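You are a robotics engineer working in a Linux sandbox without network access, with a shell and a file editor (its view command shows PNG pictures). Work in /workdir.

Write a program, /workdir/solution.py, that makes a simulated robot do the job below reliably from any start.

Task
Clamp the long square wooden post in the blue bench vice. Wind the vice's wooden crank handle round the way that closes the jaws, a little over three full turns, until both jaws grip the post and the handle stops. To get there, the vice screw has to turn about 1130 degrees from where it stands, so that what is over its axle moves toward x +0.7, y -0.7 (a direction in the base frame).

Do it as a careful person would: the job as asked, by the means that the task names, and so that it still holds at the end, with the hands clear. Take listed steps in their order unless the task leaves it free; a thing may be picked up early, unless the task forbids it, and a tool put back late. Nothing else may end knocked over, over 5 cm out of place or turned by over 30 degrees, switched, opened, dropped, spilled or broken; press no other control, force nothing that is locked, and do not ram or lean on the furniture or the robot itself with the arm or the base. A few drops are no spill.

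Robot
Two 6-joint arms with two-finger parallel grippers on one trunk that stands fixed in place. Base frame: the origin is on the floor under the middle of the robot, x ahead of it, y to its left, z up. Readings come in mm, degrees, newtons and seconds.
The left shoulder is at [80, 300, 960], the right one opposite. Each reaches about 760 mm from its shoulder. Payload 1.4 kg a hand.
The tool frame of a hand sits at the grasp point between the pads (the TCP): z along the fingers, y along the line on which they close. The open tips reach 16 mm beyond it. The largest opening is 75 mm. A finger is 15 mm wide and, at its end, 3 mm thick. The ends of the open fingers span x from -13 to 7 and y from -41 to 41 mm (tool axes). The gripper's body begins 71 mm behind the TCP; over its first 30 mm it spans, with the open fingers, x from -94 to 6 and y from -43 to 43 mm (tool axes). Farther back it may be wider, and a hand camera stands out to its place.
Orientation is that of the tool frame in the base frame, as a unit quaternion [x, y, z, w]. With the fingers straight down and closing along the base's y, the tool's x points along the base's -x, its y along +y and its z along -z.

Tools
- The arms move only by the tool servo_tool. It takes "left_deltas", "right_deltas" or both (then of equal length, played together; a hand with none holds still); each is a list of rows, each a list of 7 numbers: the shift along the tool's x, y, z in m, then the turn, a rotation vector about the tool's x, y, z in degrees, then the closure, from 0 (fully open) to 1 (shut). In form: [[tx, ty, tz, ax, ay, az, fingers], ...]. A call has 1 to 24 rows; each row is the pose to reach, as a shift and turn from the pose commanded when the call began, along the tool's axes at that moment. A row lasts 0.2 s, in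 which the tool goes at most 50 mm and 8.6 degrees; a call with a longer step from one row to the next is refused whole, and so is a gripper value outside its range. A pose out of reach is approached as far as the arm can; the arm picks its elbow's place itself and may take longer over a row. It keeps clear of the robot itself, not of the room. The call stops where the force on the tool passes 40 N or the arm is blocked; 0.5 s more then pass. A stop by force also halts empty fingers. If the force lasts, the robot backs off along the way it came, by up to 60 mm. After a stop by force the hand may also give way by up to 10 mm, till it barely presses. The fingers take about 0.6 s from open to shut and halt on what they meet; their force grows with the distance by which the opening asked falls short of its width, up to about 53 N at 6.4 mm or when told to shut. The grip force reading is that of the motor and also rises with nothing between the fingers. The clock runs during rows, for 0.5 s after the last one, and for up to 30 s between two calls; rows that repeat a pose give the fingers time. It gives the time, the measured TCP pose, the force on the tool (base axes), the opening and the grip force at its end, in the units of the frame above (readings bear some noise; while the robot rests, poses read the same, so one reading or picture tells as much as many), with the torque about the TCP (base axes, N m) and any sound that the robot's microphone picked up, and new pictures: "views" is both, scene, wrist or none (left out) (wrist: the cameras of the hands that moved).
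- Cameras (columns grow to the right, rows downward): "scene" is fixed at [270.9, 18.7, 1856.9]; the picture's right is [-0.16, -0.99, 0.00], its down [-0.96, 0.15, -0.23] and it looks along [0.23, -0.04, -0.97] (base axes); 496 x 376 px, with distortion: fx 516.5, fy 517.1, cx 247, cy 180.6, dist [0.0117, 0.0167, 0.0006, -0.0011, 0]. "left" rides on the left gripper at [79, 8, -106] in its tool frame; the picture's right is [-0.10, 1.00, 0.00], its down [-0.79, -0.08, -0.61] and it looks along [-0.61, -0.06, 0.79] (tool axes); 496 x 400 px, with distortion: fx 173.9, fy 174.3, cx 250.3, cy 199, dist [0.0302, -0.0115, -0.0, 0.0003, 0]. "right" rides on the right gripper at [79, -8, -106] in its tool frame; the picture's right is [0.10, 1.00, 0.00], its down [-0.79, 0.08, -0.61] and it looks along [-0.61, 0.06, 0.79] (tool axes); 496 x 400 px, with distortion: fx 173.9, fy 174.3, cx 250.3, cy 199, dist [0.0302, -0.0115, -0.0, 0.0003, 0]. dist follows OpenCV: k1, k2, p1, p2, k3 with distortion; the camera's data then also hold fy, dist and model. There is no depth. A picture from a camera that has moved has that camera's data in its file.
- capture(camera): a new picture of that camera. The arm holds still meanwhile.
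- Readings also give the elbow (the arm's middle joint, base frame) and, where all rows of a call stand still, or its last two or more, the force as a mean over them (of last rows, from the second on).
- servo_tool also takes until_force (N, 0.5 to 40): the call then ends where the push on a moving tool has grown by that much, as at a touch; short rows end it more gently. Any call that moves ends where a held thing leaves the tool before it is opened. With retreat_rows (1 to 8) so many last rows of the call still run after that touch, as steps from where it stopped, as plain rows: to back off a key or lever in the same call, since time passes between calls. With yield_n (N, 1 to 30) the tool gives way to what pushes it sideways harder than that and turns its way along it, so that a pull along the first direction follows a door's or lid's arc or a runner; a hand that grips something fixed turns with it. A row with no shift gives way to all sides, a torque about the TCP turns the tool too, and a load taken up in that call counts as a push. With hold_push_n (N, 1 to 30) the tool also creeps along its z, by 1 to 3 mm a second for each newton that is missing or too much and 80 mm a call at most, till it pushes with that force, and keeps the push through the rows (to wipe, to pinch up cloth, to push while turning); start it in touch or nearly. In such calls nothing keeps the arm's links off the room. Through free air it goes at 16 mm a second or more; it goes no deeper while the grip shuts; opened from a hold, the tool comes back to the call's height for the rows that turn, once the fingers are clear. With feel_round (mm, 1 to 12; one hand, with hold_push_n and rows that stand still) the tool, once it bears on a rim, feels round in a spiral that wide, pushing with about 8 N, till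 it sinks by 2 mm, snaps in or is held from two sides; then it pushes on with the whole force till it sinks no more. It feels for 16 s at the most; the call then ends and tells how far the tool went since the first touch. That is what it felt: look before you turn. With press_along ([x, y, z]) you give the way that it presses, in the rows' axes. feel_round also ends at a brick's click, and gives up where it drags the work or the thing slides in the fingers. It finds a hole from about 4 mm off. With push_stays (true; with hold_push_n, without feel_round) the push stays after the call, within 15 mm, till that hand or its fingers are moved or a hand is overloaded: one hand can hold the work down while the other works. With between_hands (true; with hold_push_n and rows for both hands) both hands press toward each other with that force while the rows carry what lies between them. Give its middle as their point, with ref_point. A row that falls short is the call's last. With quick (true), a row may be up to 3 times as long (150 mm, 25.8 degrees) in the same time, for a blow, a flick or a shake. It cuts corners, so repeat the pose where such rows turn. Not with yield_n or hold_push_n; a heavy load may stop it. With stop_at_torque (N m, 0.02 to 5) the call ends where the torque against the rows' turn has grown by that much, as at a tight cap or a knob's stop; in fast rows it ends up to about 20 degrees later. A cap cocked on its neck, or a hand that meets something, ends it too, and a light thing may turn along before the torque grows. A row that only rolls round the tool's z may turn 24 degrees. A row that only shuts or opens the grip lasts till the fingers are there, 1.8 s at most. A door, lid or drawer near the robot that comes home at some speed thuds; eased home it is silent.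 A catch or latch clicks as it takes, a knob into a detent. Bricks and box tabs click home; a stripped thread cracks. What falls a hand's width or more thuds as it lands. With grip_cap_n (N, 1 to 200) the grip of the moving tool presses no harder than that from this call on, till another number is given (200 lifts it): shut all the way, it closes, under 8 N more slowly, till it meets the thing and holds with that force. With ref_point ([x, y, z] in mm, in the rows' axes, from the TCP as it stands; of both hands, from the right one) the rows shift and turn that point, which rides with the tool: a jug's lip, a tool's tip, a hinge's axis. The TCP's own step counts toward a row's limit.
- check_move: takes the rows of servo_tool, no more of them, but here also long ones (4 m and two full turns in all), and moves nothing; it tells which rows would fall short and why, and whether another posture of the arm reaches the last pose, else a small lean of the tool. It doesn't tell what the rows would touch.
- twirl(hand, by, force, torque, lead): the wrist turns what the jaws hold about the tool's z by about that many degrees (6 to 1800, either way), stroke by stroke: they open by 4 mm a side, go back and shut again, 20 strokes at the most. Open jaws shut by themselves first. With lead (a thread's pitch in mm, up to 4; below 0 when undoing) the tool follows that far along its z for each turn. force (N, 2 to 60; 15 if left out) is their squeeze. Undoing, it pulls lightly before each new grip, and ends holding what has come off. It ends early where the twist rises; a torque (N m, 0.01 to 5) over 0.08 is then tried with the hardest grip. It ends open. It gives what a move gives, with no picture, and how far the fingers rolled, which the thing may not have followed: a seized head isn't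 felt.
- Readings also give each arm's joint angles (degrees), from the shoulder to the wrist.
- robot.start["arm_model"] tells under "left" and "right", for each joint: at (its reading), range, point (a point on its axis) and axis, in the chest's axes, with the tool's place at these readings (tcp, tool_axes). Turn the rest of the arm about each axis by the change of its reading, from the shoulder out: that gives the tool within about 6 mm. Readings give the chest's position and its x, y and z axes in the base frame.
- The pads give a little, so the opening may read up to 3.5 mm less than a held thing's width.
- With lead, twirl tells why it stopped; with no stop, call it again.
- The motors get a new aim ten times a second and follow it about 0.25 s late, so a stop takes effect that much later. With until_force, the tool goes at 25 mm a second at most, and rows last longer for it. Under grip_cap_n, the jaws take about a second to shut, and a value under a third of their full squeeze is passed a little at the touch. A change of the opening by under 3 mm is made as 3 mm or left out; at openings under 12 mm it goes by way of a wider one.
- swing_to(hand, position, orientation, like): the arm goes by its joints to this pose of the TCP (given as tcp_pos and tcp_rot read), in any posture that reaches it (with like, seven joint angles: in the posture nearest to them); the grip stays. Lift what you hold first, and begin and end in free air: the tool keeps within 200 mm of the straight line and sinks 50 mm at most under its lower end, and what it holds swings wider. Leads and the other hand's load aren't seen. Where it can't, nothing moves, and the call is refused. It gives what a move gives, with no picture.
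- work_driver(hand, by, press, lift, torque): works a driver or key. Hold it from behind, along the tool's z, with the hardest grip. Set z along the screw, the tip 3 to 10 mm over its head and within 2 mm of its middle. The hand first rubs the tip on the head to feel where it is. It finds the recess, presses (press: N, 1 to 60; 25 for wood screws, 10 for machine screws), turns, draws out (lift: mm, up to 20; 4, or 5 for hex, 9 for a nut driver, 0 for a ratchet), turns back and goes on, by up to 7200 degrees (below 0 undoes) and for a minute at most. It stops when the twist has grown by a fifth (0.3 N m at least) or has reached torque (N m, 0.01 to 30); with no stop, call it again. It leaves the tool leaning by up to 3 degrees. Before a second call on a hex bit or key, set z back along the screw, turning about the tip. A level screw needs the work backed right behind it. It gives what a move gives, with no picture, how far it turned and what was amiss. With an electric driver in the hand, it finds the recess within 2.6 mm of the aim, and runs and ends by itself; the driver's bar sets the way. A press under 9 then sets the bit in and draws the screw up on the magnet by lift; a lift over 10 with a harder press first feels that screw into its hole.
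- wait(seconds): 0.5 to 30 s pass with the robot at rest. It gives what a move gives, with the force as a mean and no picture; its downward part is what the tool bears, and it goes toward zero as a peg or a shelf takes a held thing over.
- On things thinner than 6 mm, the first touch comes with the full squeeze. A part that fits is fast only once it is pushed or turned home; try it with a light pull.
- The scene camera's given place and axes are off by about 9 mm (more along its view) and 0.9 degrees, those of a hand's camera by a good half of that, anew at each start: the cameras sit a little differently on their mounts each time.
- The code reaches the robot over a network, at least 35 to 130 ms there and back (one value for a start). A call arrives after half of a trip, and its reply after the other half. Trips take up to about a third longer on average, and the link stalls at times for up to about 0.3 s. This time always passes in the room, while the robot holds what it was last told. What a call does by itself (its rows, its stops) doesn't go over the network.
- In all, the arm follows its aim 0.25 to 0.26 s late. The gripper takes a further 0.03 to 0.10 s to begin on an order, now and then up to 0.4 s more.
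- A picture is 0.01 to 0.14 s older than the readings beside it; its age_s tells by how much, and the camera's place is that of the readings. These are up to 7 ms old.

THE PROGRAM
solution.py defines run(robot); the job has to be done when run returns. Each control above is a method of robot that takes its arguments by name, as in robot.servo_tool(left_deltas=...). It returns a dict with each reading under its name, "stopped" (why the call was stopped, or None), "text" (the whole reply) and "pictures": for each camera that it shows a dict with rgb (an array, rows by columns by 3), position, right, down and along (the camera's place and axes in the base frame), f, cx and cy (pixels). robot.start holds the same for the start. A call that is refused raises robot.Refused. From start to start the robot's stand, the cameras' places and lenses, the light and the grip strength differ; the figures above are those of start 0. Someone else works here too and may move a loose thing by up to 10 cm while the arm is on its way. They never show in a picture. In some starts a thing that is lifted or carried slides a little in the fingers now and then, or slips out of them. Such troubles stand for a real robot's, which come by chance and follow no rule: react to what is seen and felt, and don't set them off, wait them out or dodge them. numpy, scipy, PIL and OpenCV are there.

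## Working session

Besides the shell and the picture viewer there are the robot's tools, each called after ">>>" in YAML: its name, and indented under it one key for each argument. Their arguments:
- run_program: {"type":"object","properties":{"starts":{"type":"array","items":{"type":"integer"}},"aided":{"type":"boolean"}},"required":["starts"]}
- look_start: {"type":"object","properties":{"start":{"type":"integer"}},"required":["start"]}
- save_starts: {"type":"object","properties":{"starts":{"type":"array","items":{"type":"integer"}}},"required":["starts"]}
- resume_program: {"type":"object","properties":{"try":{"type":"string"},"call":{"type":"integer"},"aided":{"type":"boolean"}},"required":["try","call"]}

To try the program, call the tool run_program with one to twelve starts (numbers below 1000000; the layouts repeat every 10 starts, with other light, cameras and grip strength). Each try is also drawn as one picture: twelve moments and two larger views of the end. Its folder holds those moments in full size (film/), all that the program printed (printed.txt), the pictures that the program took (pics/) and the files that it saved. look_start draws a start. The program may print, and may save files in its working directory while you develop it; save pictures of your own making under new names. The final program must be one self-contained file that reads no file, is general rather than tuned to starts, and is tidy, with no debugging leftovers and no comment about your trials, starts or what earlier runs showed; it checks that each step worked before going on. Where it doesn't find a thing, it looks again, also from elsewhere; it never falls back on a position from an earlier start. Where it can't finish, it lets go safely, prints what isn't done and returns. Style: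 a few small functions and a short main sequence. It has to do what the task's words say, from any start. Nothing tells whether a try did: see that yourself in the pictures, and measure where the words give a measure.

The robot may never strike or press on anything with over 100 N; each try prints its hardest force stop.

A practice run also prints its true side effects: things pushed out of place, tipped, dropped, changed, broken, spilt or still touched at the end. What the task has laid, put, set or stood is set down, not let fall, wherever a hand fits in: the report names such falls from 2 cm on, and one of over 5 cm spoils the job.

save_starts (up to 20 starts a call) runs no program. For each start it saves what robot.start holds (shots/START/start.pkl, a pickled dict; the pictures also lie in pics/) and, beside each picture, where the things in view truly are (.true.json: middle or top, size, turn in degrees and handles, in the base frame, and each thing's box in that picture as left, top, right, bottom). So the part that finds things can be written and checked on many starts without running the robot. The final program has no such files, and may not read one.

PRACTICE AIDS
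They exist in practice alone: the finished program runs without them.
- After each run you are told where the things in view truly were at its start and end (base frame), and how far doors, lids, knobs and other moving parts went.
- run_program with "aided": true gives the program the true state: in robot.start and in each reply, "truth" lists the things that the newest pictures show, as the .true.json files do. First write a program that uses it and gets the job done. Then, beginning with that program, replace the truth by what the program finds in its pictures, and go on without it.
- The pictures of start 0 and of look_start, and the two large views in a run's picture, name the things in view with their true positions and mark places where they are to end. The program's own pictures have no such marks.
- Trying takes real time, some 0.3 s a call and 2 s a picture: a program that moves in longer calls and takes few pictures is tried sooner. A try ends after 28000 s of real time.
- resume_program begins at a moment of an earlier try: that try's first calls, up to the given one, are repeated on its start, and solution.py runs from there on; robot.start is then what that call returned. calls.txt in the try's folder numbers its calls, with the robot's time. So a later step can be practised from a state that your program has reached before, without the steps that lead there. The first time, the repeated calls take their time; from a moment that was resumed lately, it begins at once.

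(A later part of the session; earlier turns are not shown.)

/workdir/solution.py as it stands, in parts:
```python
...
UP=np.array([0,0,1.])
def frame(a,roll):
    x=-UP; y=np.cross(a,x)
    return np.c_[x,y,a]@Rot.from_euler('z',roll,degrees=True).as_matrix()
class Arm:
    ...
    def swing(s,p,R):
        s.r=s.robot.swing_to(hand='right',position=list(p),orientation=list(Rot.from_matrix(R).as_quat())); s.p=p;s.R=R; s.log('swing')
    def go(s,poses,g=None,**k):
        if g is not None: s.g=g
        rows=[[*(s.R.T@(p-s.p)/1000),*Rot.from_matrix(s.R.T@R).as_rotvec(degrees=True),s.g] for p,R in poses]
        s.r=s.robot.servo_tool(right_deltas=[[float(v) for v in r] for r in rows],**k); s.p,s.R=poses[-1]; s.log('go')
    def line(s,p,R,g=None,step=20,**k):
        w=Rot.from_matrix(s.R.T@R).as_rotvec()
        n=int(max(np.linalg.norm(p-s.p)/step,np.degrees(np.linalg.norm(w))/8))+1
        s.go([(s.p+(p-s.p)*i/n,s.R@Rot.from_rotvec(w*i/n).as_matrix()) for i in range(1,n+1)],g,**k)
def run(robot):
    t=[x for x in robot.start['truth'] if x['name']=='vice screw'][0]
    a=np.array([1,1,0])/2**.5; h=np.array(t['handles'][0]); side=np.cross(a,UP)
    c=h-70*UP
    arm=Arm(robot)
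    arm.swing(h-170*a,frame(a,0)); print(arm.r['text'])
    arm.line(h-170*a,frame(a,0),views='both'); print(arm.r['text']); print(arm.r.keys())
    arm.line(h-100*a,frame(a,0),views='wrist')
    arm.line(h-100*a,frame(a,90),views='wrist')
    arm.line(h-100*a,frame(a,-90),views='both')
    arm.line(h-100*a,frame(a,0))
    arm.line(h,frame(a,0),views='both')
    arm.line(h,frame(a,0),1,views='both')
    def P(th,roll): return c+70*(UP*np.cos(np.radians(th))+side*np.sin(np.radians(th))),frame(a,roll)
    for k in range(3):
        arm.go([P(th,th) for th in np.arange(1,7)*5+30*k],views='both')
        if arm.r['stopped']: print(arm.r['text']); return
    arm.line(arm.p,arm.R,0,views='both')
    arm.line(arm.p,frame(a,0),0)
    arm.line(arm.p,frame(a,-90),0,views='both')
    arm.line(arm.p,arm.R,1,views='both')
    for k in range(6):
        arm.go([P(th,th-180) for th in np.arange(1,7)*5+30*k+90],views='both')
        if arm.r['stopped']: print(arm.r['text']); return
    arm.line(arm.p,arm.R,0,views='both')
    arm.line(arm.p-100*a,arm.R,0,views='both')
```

>>> run_program:
  starts: [0,1]
  aided: true

```text
start 0: the program ran to its end; ended at 48 s after 23 calls; force stops 0; side effects: none; picture: runs/002_start0/film.png
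truly, at the start (base frame, mm): vice screw middle [640.0, 4.0, 971.0], turned to 0.0 degrees (shut 0.0, open 3060.0); lock bench first top drawer middle [355.0, 652.0, 718.0], slid to 0.0 (shut 0.0, open 368.0)
truly, at the end (base frame, mm): vice screw middle [608.0, 36.0, 918.0], turned to 261.5 degrees (shut 0.0, open 3060.0); vice jaw middle [735.0, 99.0, 970.0], slid to 5.8 (shut 0.0, open 68.0); offcut middle [771.0, 135.0, 972.0], turned 135.0 degrees; lock bench first top drawer middle [355.0, 652.0, 718.0], slid to 0.0 (shut 0.0, open 368.0)
truly, parts that move: vice screw turns from 0 (shut) to 3060 (open) degrees: 0 at the start, 0 to 261.5 on the way, 261.5 at the end; lock bench first top drawer slides from 0 (shut) to 368 (open) mm: 0 at the start, 0 to 0 on the way, 0 at the end; vice jaw slides from 0 (shut) to 68 (open) mm: 0 at the start, 0 to 5.8 on the way, 5.8 at the end; sample door thumb turn turns from 0 (shut) to 90 (open) degrees: 0 at the start, 0 to 0 on the way, 0 at the end
7 -1.  -1.5] F [-8.1, -2.0, 1.6] [-0.11, -0.05, 0.07] op 23.2 53.4 [9.8, 52.6, 0.0, 83.5, -45.9, 56.1, 58.3] None [58.1, 1.3]
go 23.9 cmd [668.5 -67.5 925. ] err [  3. -10.  -3.] [ 1.  -1.6 -0.4] F [-2.7, -1.6, 2.1] [-0.06, -0.12, 0.25] op 23.0 53.0 [8.3, 62.4, 0.0, 79.4, -50.6, 55.0, 88.9] None [89.0, 2.0]
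go 26.1 cmd [668.5 -67.5 925. ] err [  4.  -11.3  -3. ] [ 1.1 -1.9 -0.5] F [0.7, 0.2, -0.5] [0.01, 0.01, 0.02] op 75.0 0.1 [8.2, 62.3, 0.0, 79.5, -50.5, 55.1, 88.8] None [89.0, 2.0]
go 29.4 cmd [668.5 -67.5 925. ] err [ 1.  -0.6 -7.4] [0.  0.5 0.7] F [8.2, 1.2, -4.4] [0.05, -0.04, 0.01] op 75.0 0.1 [13.0, 53.3, 0.0, 88.0, -50.7, 58.0, 0.4] None [89.0, 2.0]
go 32.4 cmd [668.5 -67.5 925. ] err [ 1.9 -1.3  7.1] [0.4 0.1 0.3] F [0.5, 0.1, 2.3] [0.03, 0.08, 0.01] op 75.0 0.0 [17.4, 54.6, 0.0, 95.4, -60.4, 62.6, -89.4] None [89.0, 2.0]
go 33.7 cmd [668.5 -67.5 925. ] err [ 1.9 -1.6  1.2] [-0.8  0.2  0.6] F [2.6, 1.2, 2.0] [-0.28, 0.53, 0.07] op 23.5 53.5 [17.4, 54.7, 0.0, 95.4, -59.2, 62.7, -89.7] None [85.3, 1.9]
go 35.6 cmd [661.9 -60.9 890. ] err [ 3.5 -3.5  3. ] [-0.7  1.2 -0.7] F [5.0, 1.1, 0.2] [-0.02, -0.39, 0.07] op 23.5 53.3 [17.8, 56.2, 0.0, 95.3, -60.2, 63.5, -61.3] None [113.2, 2.5]
go 37.4 cmd [643.7 -42.7 864.4] err [ 5.  -5.7 -0.7] [-0.3  1.8  0.1] F [4.1, 0.8, 2.9] [-0.44, 0.55, 0.35] op 23.7 53.4 [18.4, 57.6, 0.0, 95.9, -61.7, 64.1, -30.7] None [143.9, 3.2]
go 39.3 cmd [619. -18. 855.] err [ 6.  -7.  -3.5] [ 0.3  1.6 -0.4] F [10.6, 1.4, -0.9] [-0.2, 0.36, 0.81] op 23.7 53.0 [19.6, 58.0, 0.0, 97.2, -63.4, 64.8, -1.2] None [173.6, 3.9]
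go 41.2 cmd [594.3   6.7 864.4] err [ 5.2 -6.4 -7.5] [ 0.7  0.6 -0.9] F [9.4, 2.3, -0.6] [0.0, -0.14, 0.52] op 23.7 53.4 [21.1, 57.7, 0.0, 99.3, -66.1, 66.5, 28.8] None [203.6, 4.5]
go 43.2 cmd [576.1  24.9 890. ] err [  3.9  -5.  -11.4] [ 0.7  0.  -1.6] F [5.7, 0.4, -1.1] [0.14, -0.52, 0.08] op 23.5 52.6 [22.4, 56.1, 0.0, 101.2, -66.6, 67.9, 58.1] None [232.6, 5.2]
go 45.1 cmd [569.5  31.5 925. ] err [  1.5  -2.1 -13.8] [ 0.9 -0.1 -1.6] F [5.3, 1.3, -2.5] [0.24, -0.67, 0.0] op 23.7 52.8 [23.1, 53.9, 0.0, 102.2, -65.1, 68.1, 88.0] None [261.4, 5.8]
go 46.4 cmd [569.5  31.5 925. ] err [  1.5  -2.2 -13. ] [ 0.9  0.  -0.1] F [4.4, 0.6, -4.8] [-0.05, -0.05, 0.05] op 75.0 0.1 [23.1, 53.9, 0.0, 102.2, -65.2, 68.1, 89.6] None [261.5, 5.8]
go 48.1 cmd [498.8 -39.2 925. ] err [ 1.   0.3 -5.9] [ 0.8 -0.2 -0.1] F [2.5, 1.7, -1.5] [-0.11, 0.07, -0.06] op 75.0 0.0 [17.7, 42.4, 0.0, 128.4, -79.8, 62.8, 89.5] None [261.5, 5.8]

start 1: the program ran to its end; ended at 45 s after 23 calls; force stops 0; side effects: none; picture: runs/002_start1/film.png
truly, at the start (base frame, mm): vice screw middle [569.0, 4.0, 971.0], turned to 0.0 degrees (shut 0.0, open 3060.0); vice jaw middle [660.0, 95.0, 970.0], slid to 0.0 (shut 0.0, open 68.0); offcut middle [701.0, 135.0, 972.0], turned 135.0 degrees; lock bench first top drawer middle [284.0, 652.0, 718.0], slid to 0.0 (shut 0.0, open 368.0)
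truly, at the end (base frame, mm): vice screw middle [537.0, 36.0, 922.0], turned to 265.8 degrees (shut 0.0, open 3060.0); vice jaw middle [665.0, 99.0, 970.0], slid to 5.9 (shut 0.0, open 68.0); offcut middle [701.0, 135.0, 972.0], turned 135.0 degrees; lock bench first top drawer middle [284.0, 652.0, 718.0], slid to 0.0 (shut 0.0, open 368.0)
truly, parts that move: vice screw turns from 0 (shut) to 3060 (open) degrees: 0 at the start, 0 to 265.8 on the way, 265.8 at the end; vice jaw slides from 0 (shut) to 68 (open) mm: 0 at the start, 0 to 5.9 on the way, 5.9 at the end; lock bench first top drawer slides from 0 (shut) to 368 (open) mm: 0 at the start, 0 to 0 on the way, 0 at the end; sample door thumb turn turns from 0 (shut) to 90 (open) degrees: 0 at the start, 0 to 0 on the way, 0 at the end
 F [-11.4, -4.6, 4.1] [-0.11, 0.1, 0.0] op 23.5 55.1 [11.6, 40.2, 0.0, 107.5, -58.3, 55.7, 59.6] None [61.0, 1.4]
go 23.2 cmd [597.5 -67.5 925. ] err [-6.2 -4.3  7.1] [-0.5  1.4 -0.1] F [-11.5, -4.7, 4.3] [0.32, -0.1, -0.26] op 23.5 55.1 [9.8, 50.7, 0.0, 104.6, -66.0, 53.4, 90.3] None [92.0, 2.0]
go 24.4 cmd [597.5 -67.5 925. ] err [-1.2 -1.8  7.7] [-0.7  0.2 -0.2] F [-4.1, -1.8, 0.9] [0.04, -0.06, 0.08] op 75.0 0.0 [10.3, 51.1, 0.0, 103.8, -65.7, 55.1, 90.3] None [92.0, 2.0]
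go 27.4 cmd [597.5 -67.5 925. ] err [ 0.6  0.1 -8. ] [-0.1  0.6  0.6] F [4.3, 0.6, -2.8] [0.05, 0.08, 0.04] op 75.0 0.0 [15.2, 42.4, 0.0, 110.6, -62.3, 60.1, 0.2] None [92.0, 2.0]
go 30.4 cmd [597.5 -67.5 925. ] err [ 1.7 -1.3  3.4] [ 0.4 -0.3  0.3] F [-1.1, -0.8, 2.3] [0.01, 0.18, 0.05] op 75.0 0.0 [20.2, 46.3, 0.0, 116.0, -72.7, 65.0, -89.4] None [92.0, 2.0]
go 31.6 cmd [597.5 -67.5 925. ] err [ 1.9 -1.6  2.4] [-0.  -0.1  0.3] F [2.6, 1.3, 1.3] [0.29, -0.16, 0.04] op 23.5 55.0 [20.2, 46.3, 0.0, 116.0, -72.3, 65.1, -89.7] None [91.4, 2.0]
go 33.4 cmd [590.9 -60.9 890. ] err [ 1.  -0.3  4.9] [-0.1 -0.3 -1.4] F [2.0, 0.2, 0.0] [0.1, -0.42, 0.07] op 23.5 54.2 [20.9, 48.3, 0.0, 116.2, -74.5, 65.6, -61.4] None [119.7, 2.7]
go 35.2 cmd [572.7 -42.7 864.4] err [0.2 1.  6.8] [-0.7 -0.8 -1.4] F [-0.8, -1.3, -0.7] [0.0, -0.5, 0.03] op 23.5 55.4 [22.1, 49.5, 0.0, 116.8, -76.7, 66.0, -31.2] None [149.8, 3.3]
go 37.0 cmd [548. -18. 855.] err [0.1 0.8 8.4] [-1.5 -1.  -2. ] F [-0.2, -1.2, 3.8] [-0.33, 0.05, 0.43] op 23.5 55.2 [23.6, 49.9, 0.0, 118.0, -79.0, 67.2, -1.6] None [179.0, 4.0]
go 38.8 cmd [523.3   6.7 864.4] err [ 1.3 -0.9  9.4] [-2.1 -1.4 -3.4] F [-1.7, -3.4, 1.4] [-0.65, -0.04, -0.23] op 23.5 54.8 [25.3, 49.3, 0.0, 119.4, -81.0, 69.2, 27.5] None [207.5, 4.6]
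go 40.6 cmd [505.1  24.9 890. ] err [ 1.8 -2.2  9.2] [-2.7 -1.  -3.8] F [-3.5, -4.4, 1.1] [-0.7, -0.15, -0.36] op 23.5 55.0 [26.5, 47.5, 0.0, 120.6, -81.2, 71.0, 57.2] None [236.4, 5.3]
go 42.4 cmd [498.5  31.5 925. ] err [ 1.6 -3.1  8.5] [-2.6 -0.2 -3.9] F [0.2, -2.4, -0.1] [-0.49, -0.29, -0.22] op 23.5 54.5 [27.0, 44.5, 0.0, 121.4, -78.7, 72.1, 86.9] None [265.8, 5.9]
go 43.7 cmd [498.5  31.5 925. ] err [ 1.  -1.9  2.8] [-0.8 -0.  -1. ] F [0.4, -0.1, -0.4] [-0.01, -0.16, 0.08] op 75.0 0.0 [27.1, 44.5, 0.0, 121.5, -76.8, 72.1, 89.3] None [265.8, 5.9]
go 45.3 cmd [427.8 -39.2 925. ] err [13.3 14.6 -5.1] [ 1.1 -0.1 -0.3] F [1.3, 1.3, -3.7] [-0.14, 0.03, -0.06] op 75.0 0.1 [23.3, 37.8, 0.0, 141.1, -87.6, 68.4, 89.3] None [265.8, 5.9]
```

```bash
cd /workdir; cat runs/002_start0/printed.txt | cut -c1-260 | head -70; ls runs/002_start0 runs/002_start0/pics | head -40; cat runs/002_start0/calls.txt | cut -c1-150 | head
```

```text
swing 1.5 cmd [ 498.8 -138.2  995. ] err [ 2.8 -2.  -2.7] [0.7 0.4 0.3] F [6.2, -0.7, -2.2] [0.02, 0.05, -0.01] op 75.0 0.0 [7.7, 12.1, 0.0, 137.1, -58.6, 53.4, 0.0] None [0.0, 0.0]
time_s: 1.5
left_tcp_pos: [307.4, 300.6, 884.8]
left_tcp_rot: [-0.001, 1.0, -0.004, 0.004]
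left_ft_force: [0.0, 0.3, -0.1]
left_ft_torque: [-0.02, 0.03, -0.02]
left_opening: 75.0
left_gripper_force: 0.0
left_joint angles: [-0.4, 7.9, 0.0, 118.3, 53.4, 89.5, -0.4]
left_elbow: [115.9, 300.1, 1222.0]
right_tcp_pos: [501.6, -140.2, 992.3]
right_tcp_rot: [-0.266, 0.658, 0.267, 0.652]
right_ft_force: [6.2, -0.7, -2.2]
right_ft_torque: [0.02, 0.05, -0.01]
right_opening: 75.0
right_gripper_force: 0.0
right_joint angles: [7.7, 12.1, 0.0, 137.1, -58.6, 53.4, 0.0]
right_elbow: [134.0, -289.9, 1218.1]
chest position: [-0.2, -0.0, 959.9]
chest axes: [[1.0, 0.0, 0.0], [0.0, 1.0, 0.0], [0.0, 0.0, 1.0]]
go 2.4 cmd [ 498.8 -138.2  995. ] err [ 2.7 -2.  -2.9] [0.6 0.5 0.4] F [3.1, -0.3, -1.4] [-0.01, 0.02, 0.01] op 75.0 0.1 [7.7, 12.1, 0.0, 137.1, -58.6, 53.4, 0.0] None [0.0, 0.0]
time_s: 2.4
left_tcp_pos: [307.4, 300.7, 884.8]
left_tcp_rot: [-0.001, 1.0, -0.004, 0.004]
left_ft_force: [-0.9, -0.8, 0.4]
left_mean force: [-0.04, 0.36, 0.24]
left_ft_torque: [0.01, 0.0, 0.02]
left_opening: 75.0
left_gripper_force: 0.0
left_joint angles: [-0.5, 7.9, 0.0, 118.3, 53.4, 89.5, -0.4]
left_elbow: [115.9, 300.1, 1222.0]
right_tcp_pos: [501.5, -140.2, 992.1]
right_tcp_rot: [-0.266, 0.658, 0.268, 0.651]
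right_ft_force: [3.1, -0.3, -1.4]
right_mean force: [4.06, -0.14, -1.72]
right_ft_torque: [-0.01, 0.02, 0.01]
right_opening: 75.0
right_gripper_force: 0.1
right_joint angles: [7.7, 12.1, 0.0, 137.1, -58.6, 53.4, 0.0]
right_elbow: [134.9, -290.0, 1218.1]
right joints allow a turn about the tool's z of: [110.0, -110.0]
chest position: [-0.2, -0.0, 959.9]
chest axes: [[1.0, 0.0, 0.0], [0.0, 1.0, 0.0], [0.0, 0.0, 1.0]]
dict_keys(['stopped', 'text', 'time_s', 'left_tcp_pos', 'left_tcp_rot', 'left_ft_force', 'left_mean force', 'left_ft_torque', 'left_opening', 'left_gripper_force', 'left_joint angles', 'left_elbow', 'right_tcp_pos', 'right_tcp_rot', 'right_ft_force', 'right_me
go 3.9 cmd [548.3 -88.7 995. ] err [-1.9 -3.4  2.6] [ 0.  -0.3 -0. ] F [-4.2, -2.6, 0.9] [0.06, -0.05, 0.03] op 75.0 0.2 [13.7, 21.1, 0.0, 123.8, -55.3, 58.9, 0.1] None [0.0, 0.0]
go 7.0 cmd [548.3 -88.7 995. ] err [-0.5  0.7  1.6] [ 0.  -0.1 -0.4] F [2.3, 0.8, -1.2] [-0.05, 0.0, 0.01] op 75.0 0.0 [9.0, 32.4, 0.0, 118.8, -61.2, 54.1, 89.7] None [0.0, 0.0]
go 12.3 cmd [548.3 -88.7 995. ] err [ 0.6 -0.2  6.2] [ 0.3 -0.   0. ] F [-0.3, -0.1, 2.0] [0.04, 0.07, 0.02] op 75.0 0.1 [20.1, 25.4, 0.0, 130.4, -66.0, 65.1, -89.9] None [0.0, 0.0]
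go 15.3 cmd [548.3 -88.7 995. ] err [-0.8 -0.1 -0.6] [ 0.4 -0.1 -0.3] F [-4.4, -1.5, -0.4] [-0.03, -0.17, -0.02] op 75.0 0.1 [14.4, 21.7, 0.0, 123.4, -55.2, 59.7, -0.3] None [0.0, 0.0]
go 17.0 cmd [619. -18. 995.] err [-4.1 -3.5  3.8] [ 0.1 -0.6 -0.4] F [-6.1, -3.0, 0.4] [0.04, -0.08, 0.02] op 75.0 0.1 [20.2, 36.3, 0.0, 99.0, -45.8, 65.3, -0.2] None [0.0, 0.0]
go 18.3 cmd [619. -18. 995.] err [-1.3 -5.3  2.9] [ 0.7 -0.6 -0.3] F [-3.3, -2.3, -0.5] [0.08, -0.11, 0.1] op 23.4 53.0 [20.1, 36.7, 0.0, 98.7, -45.9, 65.8, -0.1] None [0.1, 0.0]
go 20.2 cmd [643.7 -42.7 985.6] err [-0.5 -6.2  3.1] [ 0.5 -0.3 -1.5] F [-9.8, -4.7, 1.3] [-0.14, -0.16, 0.09] op 23.2 52.8 [14.0, 43.2, 0.0, 90.3, -43.6, 59.6, 28.5] None [28.2, 0.6]
go 22.1 cmd [661.9 -60.9 960. ] err [ 1.4 -8.7  1.5] [ 0.7 -1.  -1.5] F [-8.1, -2.0, 1.6] [-0.11, -0.05, 0.07] op 23.2 53.4 [9.8, 52.6, 0.0, 83.5, -45.9, 56.1, 58.3] None [58.1, 1.3]
go 23.9 cmd [668.5 -67.5 925. ] err [  3. -10.  -3.] [ 1.  -1.6 -0.4] F [-2.7, -1.6, 2.1] [-0.06, -0.12, 0.25] op 23.0 53.0 [8.3, 62.4, 0.0, 79.4, -50.6, 55.0, 88.9] None [89.0, 2.0]
go 26.1 cmd [668.5 -67.5 925. ] err [  4.  -11.3  -3. ] [ 1.1 -1.9 -0.5] F [0.7, 0.2, -0.5] [0.01, 0.01, 0.02] op 75.0 0.1 [8.2, 62.3, 0.0, 79.5, -50.5, 55.1, 88.8] None [89.0, 2.0]
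go 29.4 cmd [668.5 -67.5 925. ] err [ 1.  -0.6 -7.4] [0.  0.5 0.7] F [8.2, 1.2, -4.4] [0.05, -0.04, 0.01] op 75.0 0.1 [13.0, 53.3, 0.0, 88.0, -50.7, 58.0, 0.4] None [89.0, 2.0]
go 32.4 cmd [668.5 -67.5 925. ] err [ 1.9 -1.3  7.1] [0.4 0.1 0.3] F [0.5, 0.1, 2.3] [0.03, 0.08, 0.01] op 75.0 0.0 [17.4, 54.6, 0.0, 95.4, -60.4, 62.6, -89.4] None [89.0, 2.0]
go 33.7 cmd [668.5 -67.5 925. ] err [ 1.9 -1.6  1.2] [-0.8  0.2  0.6] F [2.6, 1.2, 2.0] [-0.28, 0.53, 0.07] op 23.5 53.5 [17.4, 54.7, 0.0, 95.4, -59.2, 62.7, -89.7] None [85.3, 1.9]
go 35.6 cmd [661.9 -60.9 890. ] err [ 3.5 -3.5  3. ] [-0.7  1.2 -0.7] F [5.0, 1.1, 0.2] [-0.02, -0.39, 0.07] op 23.5 53.3 [17.8, 56.2, 0.0, 95.3, -60.2, 63.5, -61.3] None [113.2, 2.5]
go 37.4 cmd [643.7 -42.7 864.4] err [ 5.  -5.7 -0.7] [-0.3  1.8  0.1] F [4.1, 0.8, 2.9] [-0.44, 0.55, 0.35] op 23.7 53.4 [18.4, 57.6, 0.0, 95.9, -61.7, 64.1, -30.7] None [143.9, 3.2]
go 39.3 cmd [619. -18. 855.] err [ 6.  -7.  -3.5] [ 0.3  1.6 -0.4] F [10.6, 1.4, -0.9] [-0.2, 0.36, 0.81] op 23.7 53.0 [19.6, 58.0, 0.0, 97.2, -63.4, 64.8, -1.2] None [173.6, 3.9]
go 41.2 cmd [594.3   6.7 864.4] err [ 5.2 -6.4 -7.5] [ 0.7  0.6 -0.9] F [9.4, 2.3, -0.6] [0.0, -0.14, 0.52] op 23.7 53.4 [21.1, 57.7, 0.0, 99.3, -66.1, 66.5, 28.8] None [203.6, 4.5]
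go 43.2 cmd [576.1  24.9 890. ] err [  3.9  -5.  -11.4] [ 0.7  0.  -1.6] F [5.7, 0.4, -1.1] [0.14, -0.52, 0.08] op 23.5 52.6 [22.4, 56.1, 0.0, 101.2, -66.6, 67.9, 58.1] None [232.6, 5.2]
go 45.1 cmd [569.5  31.5 925. ] err [  1.5  -2.1 -13.8] [ 0.9 -0.1 -1.6] F [5.3, 1.3, -2.5] [0.24, -0.67, 0.0] op 23.7 52.8 [23.1, 53.9, 0.0, 102.2, -65.1, 68.1, 88.0] None [261.4, 5.8]
go 46.4 cmd [569.5  31.5 925. ] err [  1.5  -2.2 -13. ] [ 0.9  0.  -0.1] F [4.4, 0.6, -4.8] [-0.05, -0.05, 0.05] op 75.0 0.1 [23.1, 53.9, 0.0, 102.2, -65.2, 68.1, 89.6] None [261.5, 5.8]
go 48.1 cmd [498.8 -39.2 925. ] err [ 1.   0.3 -5.9] [ 0.8 -0.2 -0.1] F [2.5, 1.7, -1.5] [-0.11, 0.07, -0.06] op 75.0 0.0 [17.7, 42.4, 0.0, 128.4, -79.8, 62.8, 89.5] None [261.5, 5.8]
runs/002_start0:
calls.txt
film
film.png
pics
printed.txt
solution.py

runs/002_start0/pics:
000_left.json
000_left.png
000_right.json
000_right.png
000_scene.json
000_scene.png
002_right.json
002_right.png
002_scene.json
002_scene.png
003_right.json
003_right.png
004_right.json
004_right.png
005_right.json
005_right.png
005_scene.json
005_scene.png
007_right.json
007_right.png
007_scene.json
007_scene.png
008_right.json
008_right.png
008_scene.json
008_scene.png
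009_right.json
009_right.png
009_scene.json
009_scene.png
010_right.json
1 1.5 s swing_to
2 2.4 s servo_tool
3 3.9 s servo_tool
4 7.0 s servo_tool
5 12.3 s servo_tool
6 15.3 s servo_tool
7 17.0 s servo_tool
8 18.3 s servo_tool
9 20.2 s servo_tool
10 22.1 s servo_tool
```

View /workdir/runs/002_start0/film.png

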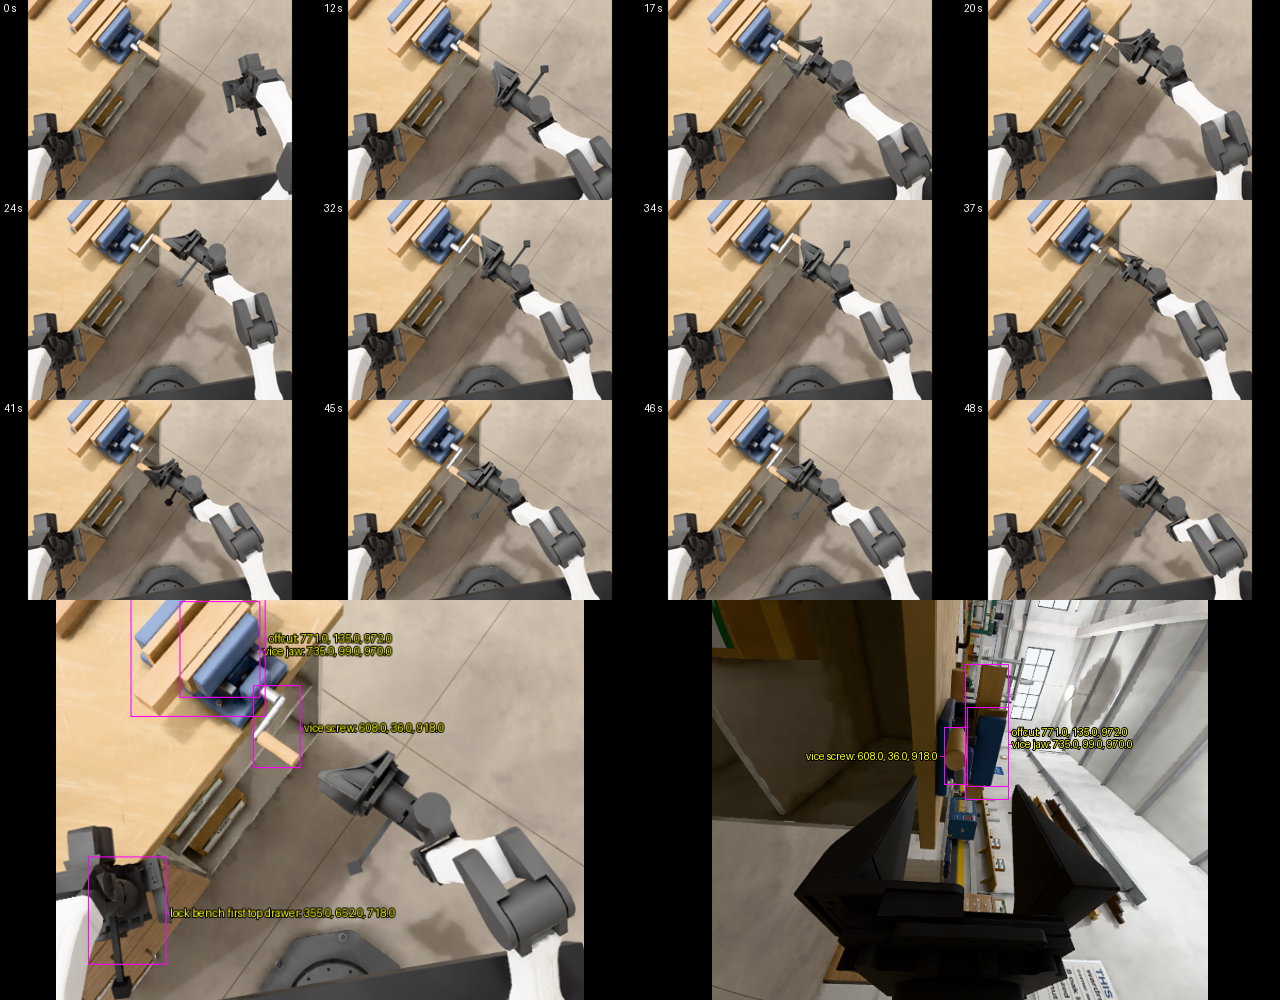

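```bash
cd /workdir; cat > dev/mont.py <<'E'
import sys,cv2,numpy as np
out,cols=sys.argv[1],int(sys.argv[2]); ims=[]
for f in sys.argv[3:]:
    im=cv2.imread(f); c=np.zeros((400,496,3),np.uint8); c[:im.shape[0],:im.shape[1]]=im[:400,:496]
    cv2.putText(c,f.replace('runs/','').replace('pics/',''),(3,14),0,0.45,(0,255,255),1); ims.append(c)
while len(ims)%cols: ims.append(ims[0]*0)
cv2.imwrite(out,np.vstack([np.hstack(ims[i:i+cols]) for i in range(0,len(ims),cols)]))
E
python3 dev/mont.py /tmp/m0.png 4 runs/002_start0/pics/{002,003,004,005,007,008,015,016}_right.png runs/002_start1/pics/{002,003,007,008}_right.png
```

```text
(no output)
```

View /tmp/m0.png

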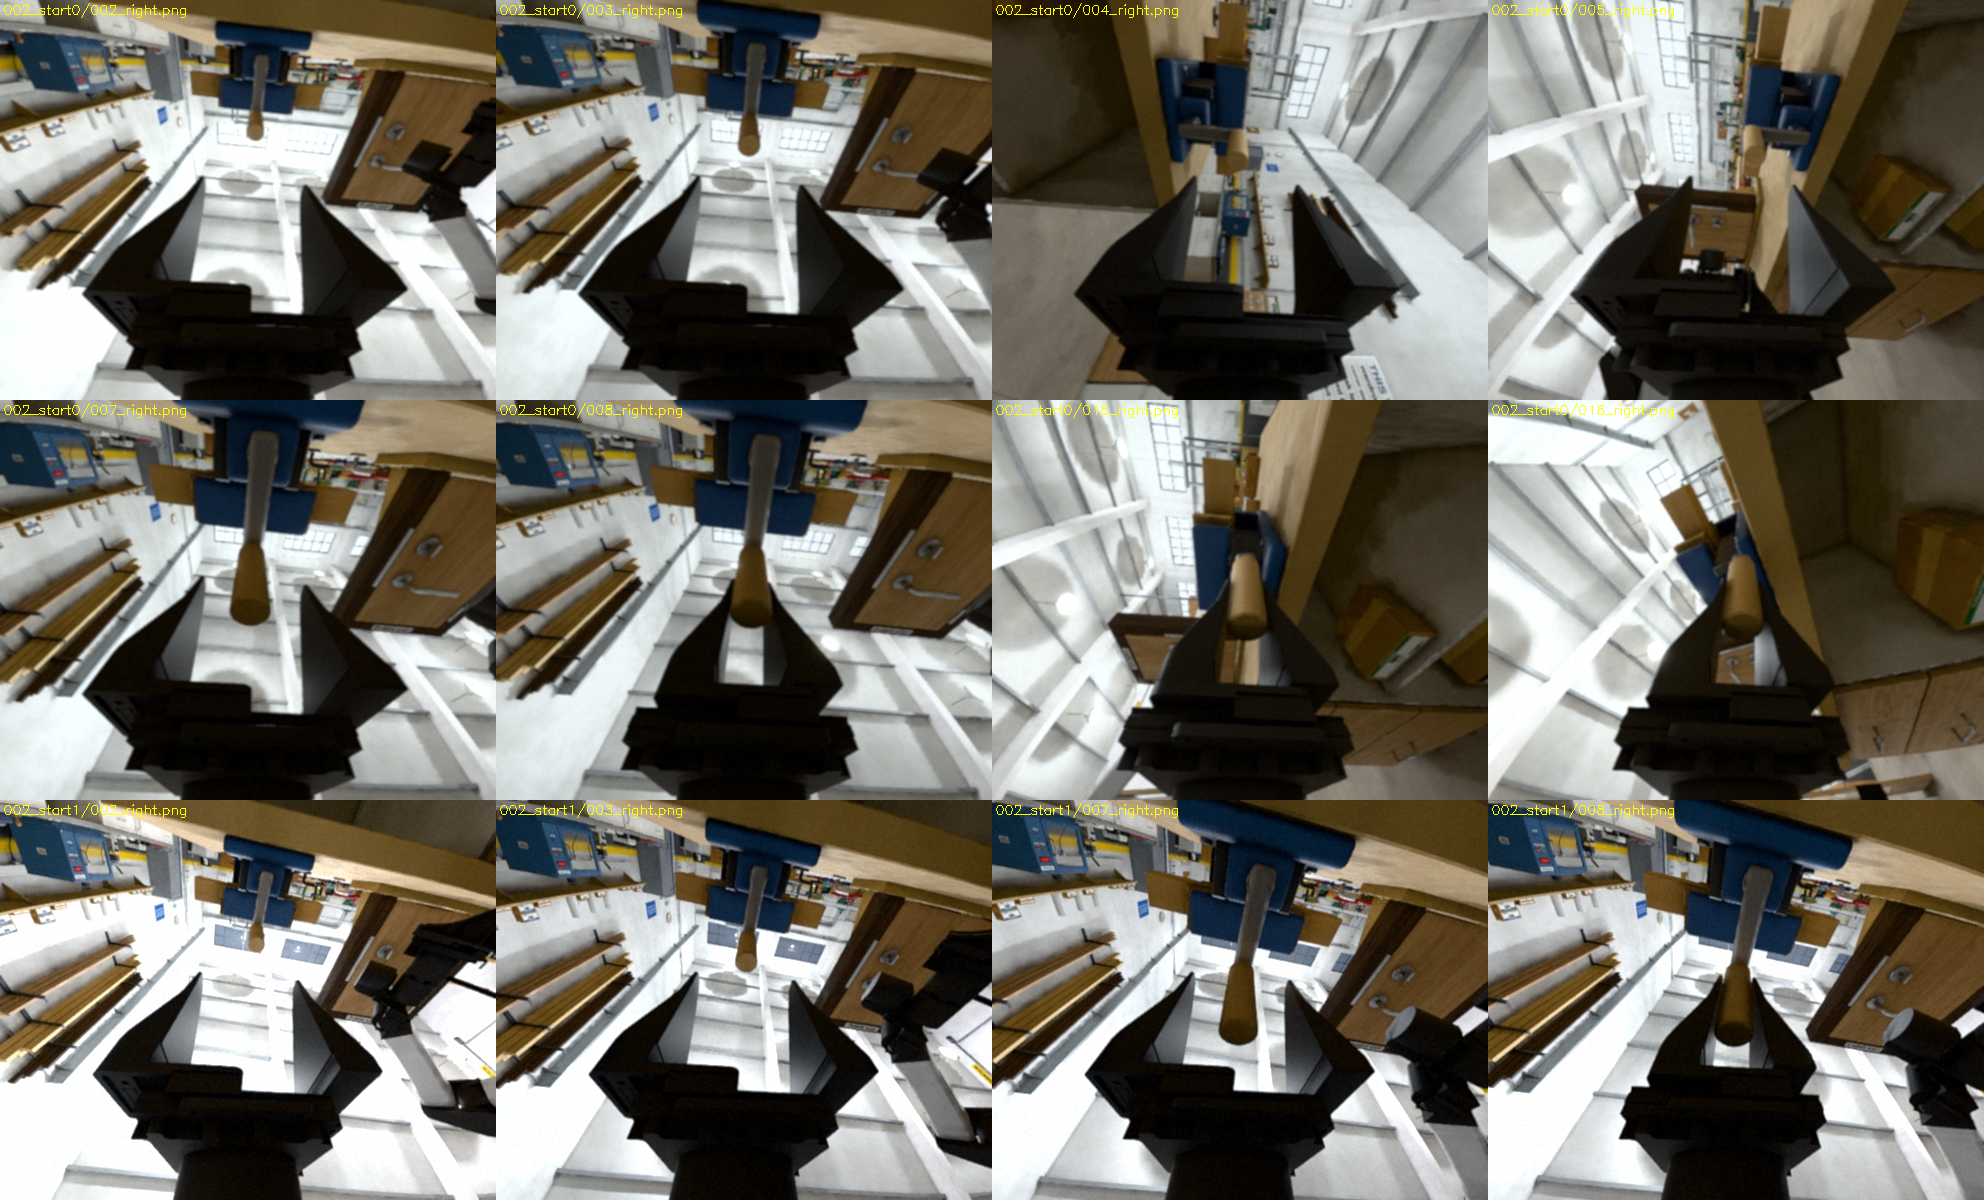

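```bash
cd /workdir; python3 - <<'E'
s=open('solution.py').read()
s=s[:s.index('def run(robot)')]
open('dev/probe_head.py','w').write(s)
s+='''
def run(robot):
    t=[x for x in robot.start['truth'] if x['name']=='vice screw'][0]
    a=np.array([1,1,0])/2**.5; h=np.array(t['handles'][0]); side=np.cross(a,UP)
    c=h-70*UP
    arm=Arm(robot)
    log=arm.log; arm.log=lambda t:None
    arm.swing(h-120*a,frame(a,0))
    for dz in [15,10,5,0,-5,-10,-15,-20,-25,-30,-36,-42]:
        arm.line(h+dz*UP,frame(a,0),0)
        arm.line(arm.p,arm.R,1,views='wrist')
        r=arm.r; d=r['right_tcp_pos']-h
        print('pinch dz',round(d[2],1),'ax',round(d@a,1),'side',round(d@side,1),r['right_opening'],r['right_gripper_force'])
        arm.line(arm.p,arm.R,0)
    arm.line(h+3*UP,frame(a,0))
    def P(th,roll): return c+70*(UP*np.cos(np.radians(th))+side*np.sin(np.radians(th))),frame(a,roll)
    def rep(th,roll):
        r=arm.r; d=r['right_tcp_pos']-c; m=np.degrees(np.arctan2(d@side,d@UP)); m=th+(m-th+180)%360-180
        tan=side*np.cos(np.radians(m))-UP*np.sin(np.radians(m)); rad=np.cross(tan,a); F=np.array(r['right_ft_force'])
        print(th,'meas %.1f rad %.1f ax %.1f Ft %.1f Fr %.1f Fa %.1f Tq %.2f roll err %.1f'%(m,np.hypot(d@side,d@UP),d@a,F@tan,F@rad,F@a,r['right_ft_torque']@a,r['right_joint angles'][6]-roll),r['right_opening'],r['stopped'],[t.get('now',t['centre']) for t in r.get('truth',[]) if 'lock' not in t['name']])
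    th=0
    for k in range(7):
        base=180*k
        if k:
            arm.line(arm.p,arm.R,0); arm.line(arm.p,frame(a,0)); arm.line(arm.p,frame(a,-90))
        arm.line(arm.p,arm.R,1)
        while th<base+(90 if k<6 else 110):
            n=18 if k<6 or th<1080 else 1
            arm.go([P(x,x-base) for x in th+5*np.arange(1,n+1)],views='scene' if k==6 else 'none'); th+=5*n
            rep(th,th-base)
            if arm.r['stopped']: print(arm.r['text']); break
    arm.line(arm.p,arm.R,0,views='both'); rep(th,th-base)
    arm.line(arm.p-90*a,arm.R,0,views='both'); rep(th,th-base)
'''
open('solution.py','w').write(s)
E
```

```text
(no output)
```

>>> run_program:
  starts: [1,2]
  aided: true

```text
start 1: the program ran to its end; ended at 167 s after 99 calls; force stops 0; side effects: none; picture: runs/003_start1/film.png
truly, at the start (base frame, mm): vice screw middle [569.0, 4.0, 971.0], turned to 0.0 degrees (shut 0.0, open 3060.0); vice jaw middle [660.0, 95.0, 970.0], slid to 0.0 (shut 0.0, open 68.0); offcut middle [701.0, 135.0, 972.0], turned 135.0 degrees; lock bench first top drawer middle [284.0, 652.0, 718.0], slid to 0.0 (shut 0.0, open 368.0)
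truly, at the end (base frame, mm): vice screw middle [598.0, -25.0, 947.0], turned to 1142.2 degrees (shut 0.0, open 3060.0); vice jaw middle [678.0, 113.0, 970.0], slid to 25.4 (shut 0.0, open 68.0); offcut middle [709.0, 143.0, 972.0], turned 135.0 degrees; lock bench first top drawer middle [284.0, 652.0, 718.0], slid to 0.0 (shut 0.0, open 368.0)
truly, parts that move: vice screw turns from 0 (shut) to 3060 (open) degrees: 0 at the start, 0 to 1142.2 on the way, 1142.2 at the end; vice jaw slides from 0 (shut) to 68 (open) mm: 0 at the start, 0 to 25.4 on the way, 25.4 at the end; lock bench first top drawer slides from 0 (shut) to 368 (open) mm: 0 at the start, 0 to 0 on the way, 0 at the end; sample door thumb turn turns from 0 (shut) to 90 (open) degrees: 0 at the start, 0 to 0 on the way, 0 at the end
.7 Fr 1.9 Fa -13.6 Tq 0.04 roll err 0.5 23.5 None [1102.4, 24.5, [709.0, 143.0, 972.0], 0.0]
1115 meas 1105.7 rad 80.2 ax -5.6 Ft -5.3 Fr 5.0 Fa -9.8 Tq -0.01 roll err 0.3 23.5 None [1107.2, 24.6, [709.0, 143.0, 972.0], 0.0]
1120 meas 1110.3 rad 80.3 ax -5.7 Ft -5.2 Fr 1.0 Fa -10.6 Tq 0.11 roll err 0.7 23.5 None [1112.7, 24.7, [709.0, 143.0, 972.0], 0.0]
1125 meas 1115.6 rad 80.4 ax -6.3 Ft -5.1 Fr -0.8 Fa -13.1 Tq 0.03 roll err 1.3 23.5 None [1118.2, 24.8, [709.0, 143.0, 972.0], 0.0]
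1130 meas 1119.4 rad 79.9 ax -6.4 Ft -6.7 Fr -0.5 Fa -14.6 Tq 0.06 roll err 0.8 23.5 None [1122.7, 24.9, [709.0, 143.0, 972.0], 0.0]
1135 meas 1124.4 rad 79.7 ax -6.7 Ft -8.5 Fr -1.2 Fa -16.0 Tq 0.03 roll err 1.0 23.5 None [1127.8, 25.1, [709.0, 143.0, 972.0], 0.0]
1140 meas 1128.1 rad 79.2 ax -6.6 Ft -9.1 Fr 1.7 Fa -12.2 Tq -0.08 roll err 0.4 23.5 None [1132.0, 25.2, [709.0, 143.0, 972.0], 0.0]
1145 meas 1131.9 rad 79.0 ax -7.0 Ft -7.0 Fr 0.1 Fa -12.0 Tq -0.01 roll err -0.2 23.5 None [1136.3, 25.2, [709.0, 143.0, 972.0], 0.0]
1150 meas 1134.6 rad 78.4 ax -6.9 Ft -11.2 Fr -3.4 Fa -18.7 Tq -0.42 roll err -1.2 23.7 None [1138.6, 25.3, [709.0, 143.0, 972.0], 0.0]
1155 meas 1135.3 rad 77.7 ax -7.4 Ft -11.2 Fr -2.9 Fa -16.3 Tq -0.42 roll err -1.2 24.1 None [1138.9, 25.3, [709.0, 143.0, 972.0], 0.0]
1160 meas 1136.0 rad 76.9 ax -7.4 Ft -11.3 Fr -1.6 Fa -15.6 Tq -0.43 roll err -1.4 24.1 None [1139.4, 25.3, [709.0, 143.0, 972.0], 0.0]
1165 meas 1137.3 rad 76.6 ax -7.4 Ft -17.3 Fr -3.2 Fa -21.5 Tq -0.79 roll err -2.4 24.4 None [1140.6, 25.3, [709.0, 143.0, 972.0], 0.0]
1170 meas 1138.2 rad 76.3 ax -7.3 Ft -18.5 Fr -3.3 Fa -19.6 Tq -0.78 roll err -2.3 25.2 None [1141.3, 25.4, [709.0, 143.0, 972.0], 0.0]
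1175 meas 1138.2 rad 75.8 ax -7.0 Ft -17.3 Fr -3.2 Fa -21.0 Tq -0.69 roll err -1.6 25.8 None [1141.4, 25.4, [709.0, 143.0, 972.0], 0.0]
1180 meas 1138.5 rad 75.2 ax -6.6 Ft -21.9 Fr -1.8 Fa -23.3 Tq -0.60 roll err -0.7 26.5 None [1141.5, 25.4, [709.0, 143.0, 972.0], 0.0]
1185 meas 1138.3 rad 74.7 ax -6.6 Ft -19.1 Fr 2.6 Fa -17.0 Tq -0.60 roll err -0.1 27.1 None [1141.7, 25.4, [709.0, 143.0, 972.0], 0.0]
1190 meas 1138.1 rad 73.9 ax -6.3 Ft -19.4 Fr 1.0 Fa -18.3 Tq -0.73 roll err -1.3 27.9 None [1141.8, 25.4, [709.0, 143.0, 972.0], 0.0]
1190 meas 1155.6 rad 66.5 ax -1.9 Ft -5.7 Fr -0.4 Fa -4.1 Tq -0.16 roll err 0.4 75.0 None [1141.8, 25.4, [709.0, 143.0, 972.0]]
1190 meas 1183.2 rad 68.8 ax -89.0 Ft -0.6 Fr 0.1 Fa 1.3 Tq -0.01 roll err 0.8 75.0 None [1142.2, 25.4, [709.0, 143.0, 972.0]]

start 2: the program ran to its end; ended at 162 s after 99 calls; force stops 0; side effects: none; picture: runs/003_start2/film.png
truly, at the start (base frame, mm): vice screw middle [605.0, -32.0, 971.0], turned to 0.0 degrees (shut 0.0, open 3060.0); lock bench first top drawer middle [319.0, 616.0, 718.0], slid to 0.0 (shut 0.0, open 368.0); vice jaw middle [696.0, 59.0, 970.0], slid to 0.0 (shut 0.0, open 68.0)
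truly, at the end (base frame, mm): vice screw middle [633.0, -60.0, 947.0], turned to 1141.1 degrees (shut 0.0, open 3060.0); vice jaw middle [714.0, 77.0, 970.0], slid to 25.4 (shut 0.0, open 68.0); offcut middle [744.0, 108.0, 972.0], turned 135.0 degrees; lock bench first top drawer middle [319.0, 616.0, 718.0], slid to 0.0 (shut 0.0, open 368.0)
truly, parts that move: vice screw turns from 0 (shut) to 3060 (open) degrees: 0 at the start, 0 to 1141.1 on the way, 1141.1 at the end; lock bench first top drawer slides from 0 (shut) to 368 (open) mm: 0 at the start, 0 to 0 on the way, 0 at the end; vice jaw slides from 0 (shut) to 68 (open) mm: 0 at the start, 0 to 25.4 on the way, 25.4 at the end; sample door thumb turn turns from 0 (shut) to 90 (open) degrees: 0 at the start, 0 to 0 on the way, 0 at the end
103.7 rad 71.8 ax 2.5 Ft -4.8 Fr -2.4 Fa -3.3 Tq -0.11 roll err 0.2 23.5 None [1101.4, 24.5, [744.0, 107.0, 972.0], 0.0]
1115 meas 1108.6 rad 71.7 ax 2.7 Ft -6.5 Fr -0.7 Fa -3.2 Tq -0.09 roll err 0.1 23.5 None [1106.4, 24.6, [744.0, 108.0, 972.0], 0.0]
1120 meas 1113.6 rad 72.1 ax 2.7 Ft -3.8 Fr -2.6 Fa -4.3 Tq -0.08 roll err 0.2 23.5 None [1111.5, 24.7, [744.0, 108.0, 972.0], 0.0]
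1125 meas 1118.1 rad 72.1 ax 3.0 Ft -4.9 Fr -1.1 Fa -1.7 Tq -0.10 roll err -0.3 23.5 None [1115.9, 24.8, [744.0, 108.0, 972.0], 0.0]
1130 meas 1122.9 rad 72.4 ax 3.0 Ft -5.2 Fr -0.6 Fa -1.5 Tq 0.01 roll err -0.2 23.5 None [1120.9, 24.9, [744.0, 108.0, 972.0], 0.0]
1135 meas 1128.3 rad 72.4 ax 3.5 Ft -5.1 Fr -2.5 Fa -3.1 Tq -0.04 roll err 0.1 23.5 None [1126.3, 25.0, [744.0, 108.0, 972.0], 0.0]
1140 meas 1132.6 rad 72.3 ax 3.5 Ft -5.7 Fr -3.2 Fa -4.0 Tq -0.13 roll err -0.2 23.5 None [1130.7, 25.1, [744.0, 108.0, 972.0], 0.0]
1145 meas 1136.9 rad 72.7 ax 3.6 Ft -6.9 Fr -2.9 Fa -3.1 Tq -0.23 roll err -0.7 23.5 None [1135.1, 25.2, [744.0, 108.0, 972.0], 0.0]
1150 meas 1139.4 rad 72.4 ax 4.0 Ft -8.8 Fr -4.1 Fa -6.1 Tq -0.32 roll err -1.5 23.8 None [1137.4, 25.3, [744.0, 108.0, 972.0], 0.0]
1155 meas 1140.5 rad 72.2 ax 4.2 Ft -7.0 Fr -3.3 Fa -4.7 Tq -0.47 roll err -2.5 24.0 None [1138.4, 25.3, [744.0, 108.0, 972.0], 0.0]
1160 meas 1141.5 rad 72.0 ax 4.3 Ft -8.0 Fr -4.3 Fa -6.6 Tq -0.66 roll err -3.7 24.2 None [1139.4, 25.3, [744.0, 108.0, 972.0], 0.0]
1165 meas 1142.3 rad 71.8 ax 4.3 Ft -9.7 Fr -4.3 Fa -5.4 Tq -0.80 roll err -3.5 24.4 None [1140.1, 25.3, [744.0, 108.0, 972.0], 0.0]
1170 meas 1142.6 rad 72.2 ax 4.4 Ft -11.0 Fr -3.3 Fa -5.6 Tq -0.42 roll err -1.9 24.6 None [1140.0, 25.3, [744.0, 108.0, 972.0], 0.0]
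1175 meas 1143.0 rad 72.5 ax 4.9 Ft -13.2 Fr -1.2 Fa -5.7 Tq -0.26 roll err 0.0 24.4 None [1140.1, 25.3, [744.0, 108.0, 972.0], 0.0]
1180 meas 1143.2 rad 71.9 ax 5.2 Ft -16.6 Fr -2.0 Fa -8.3 Tq -0.49 roll err -0.9 24.6 None [1140.2, 25.3, [744.0, 108.0, 972.0], 0.0]
1185 meas 1143.6 rad 72.1 ax 5.2 Ft -14.5 Fr -1.4 Fa -5.2 Tq -0.54 roll err -1.8 25.3 None [1140.7, 25.3, [744.0, 108.0, 972.0], 0.0]
1190 meas 1143.9 rad 71.8 ax 5.3 Ft -14.4 Fr 2.5 Fa -2.4 Tq -0.58 roll err -1.1 25.7 None [1141.0, 25.4, [744.0, 108.0, 972.0], 0.0]
1190 meas 1164.1 rad 63.7 ax 3.8 Ft -5.5 Fr -1.5 Fa -1.1 Tq -0.02 roll err 0.4 74.8 None [1141.0, 25.4, [744.0, 108.0, 972.0]]
1190 meas 1195.7 rad 71.7 ax -87.9 Ft 3.1 Fr 3.6 Fa 3.3 Tq 0.13 roll err 0.3 74.6 None [1141.1, 25.4, [744.0, 108.0, 972.0]]
```

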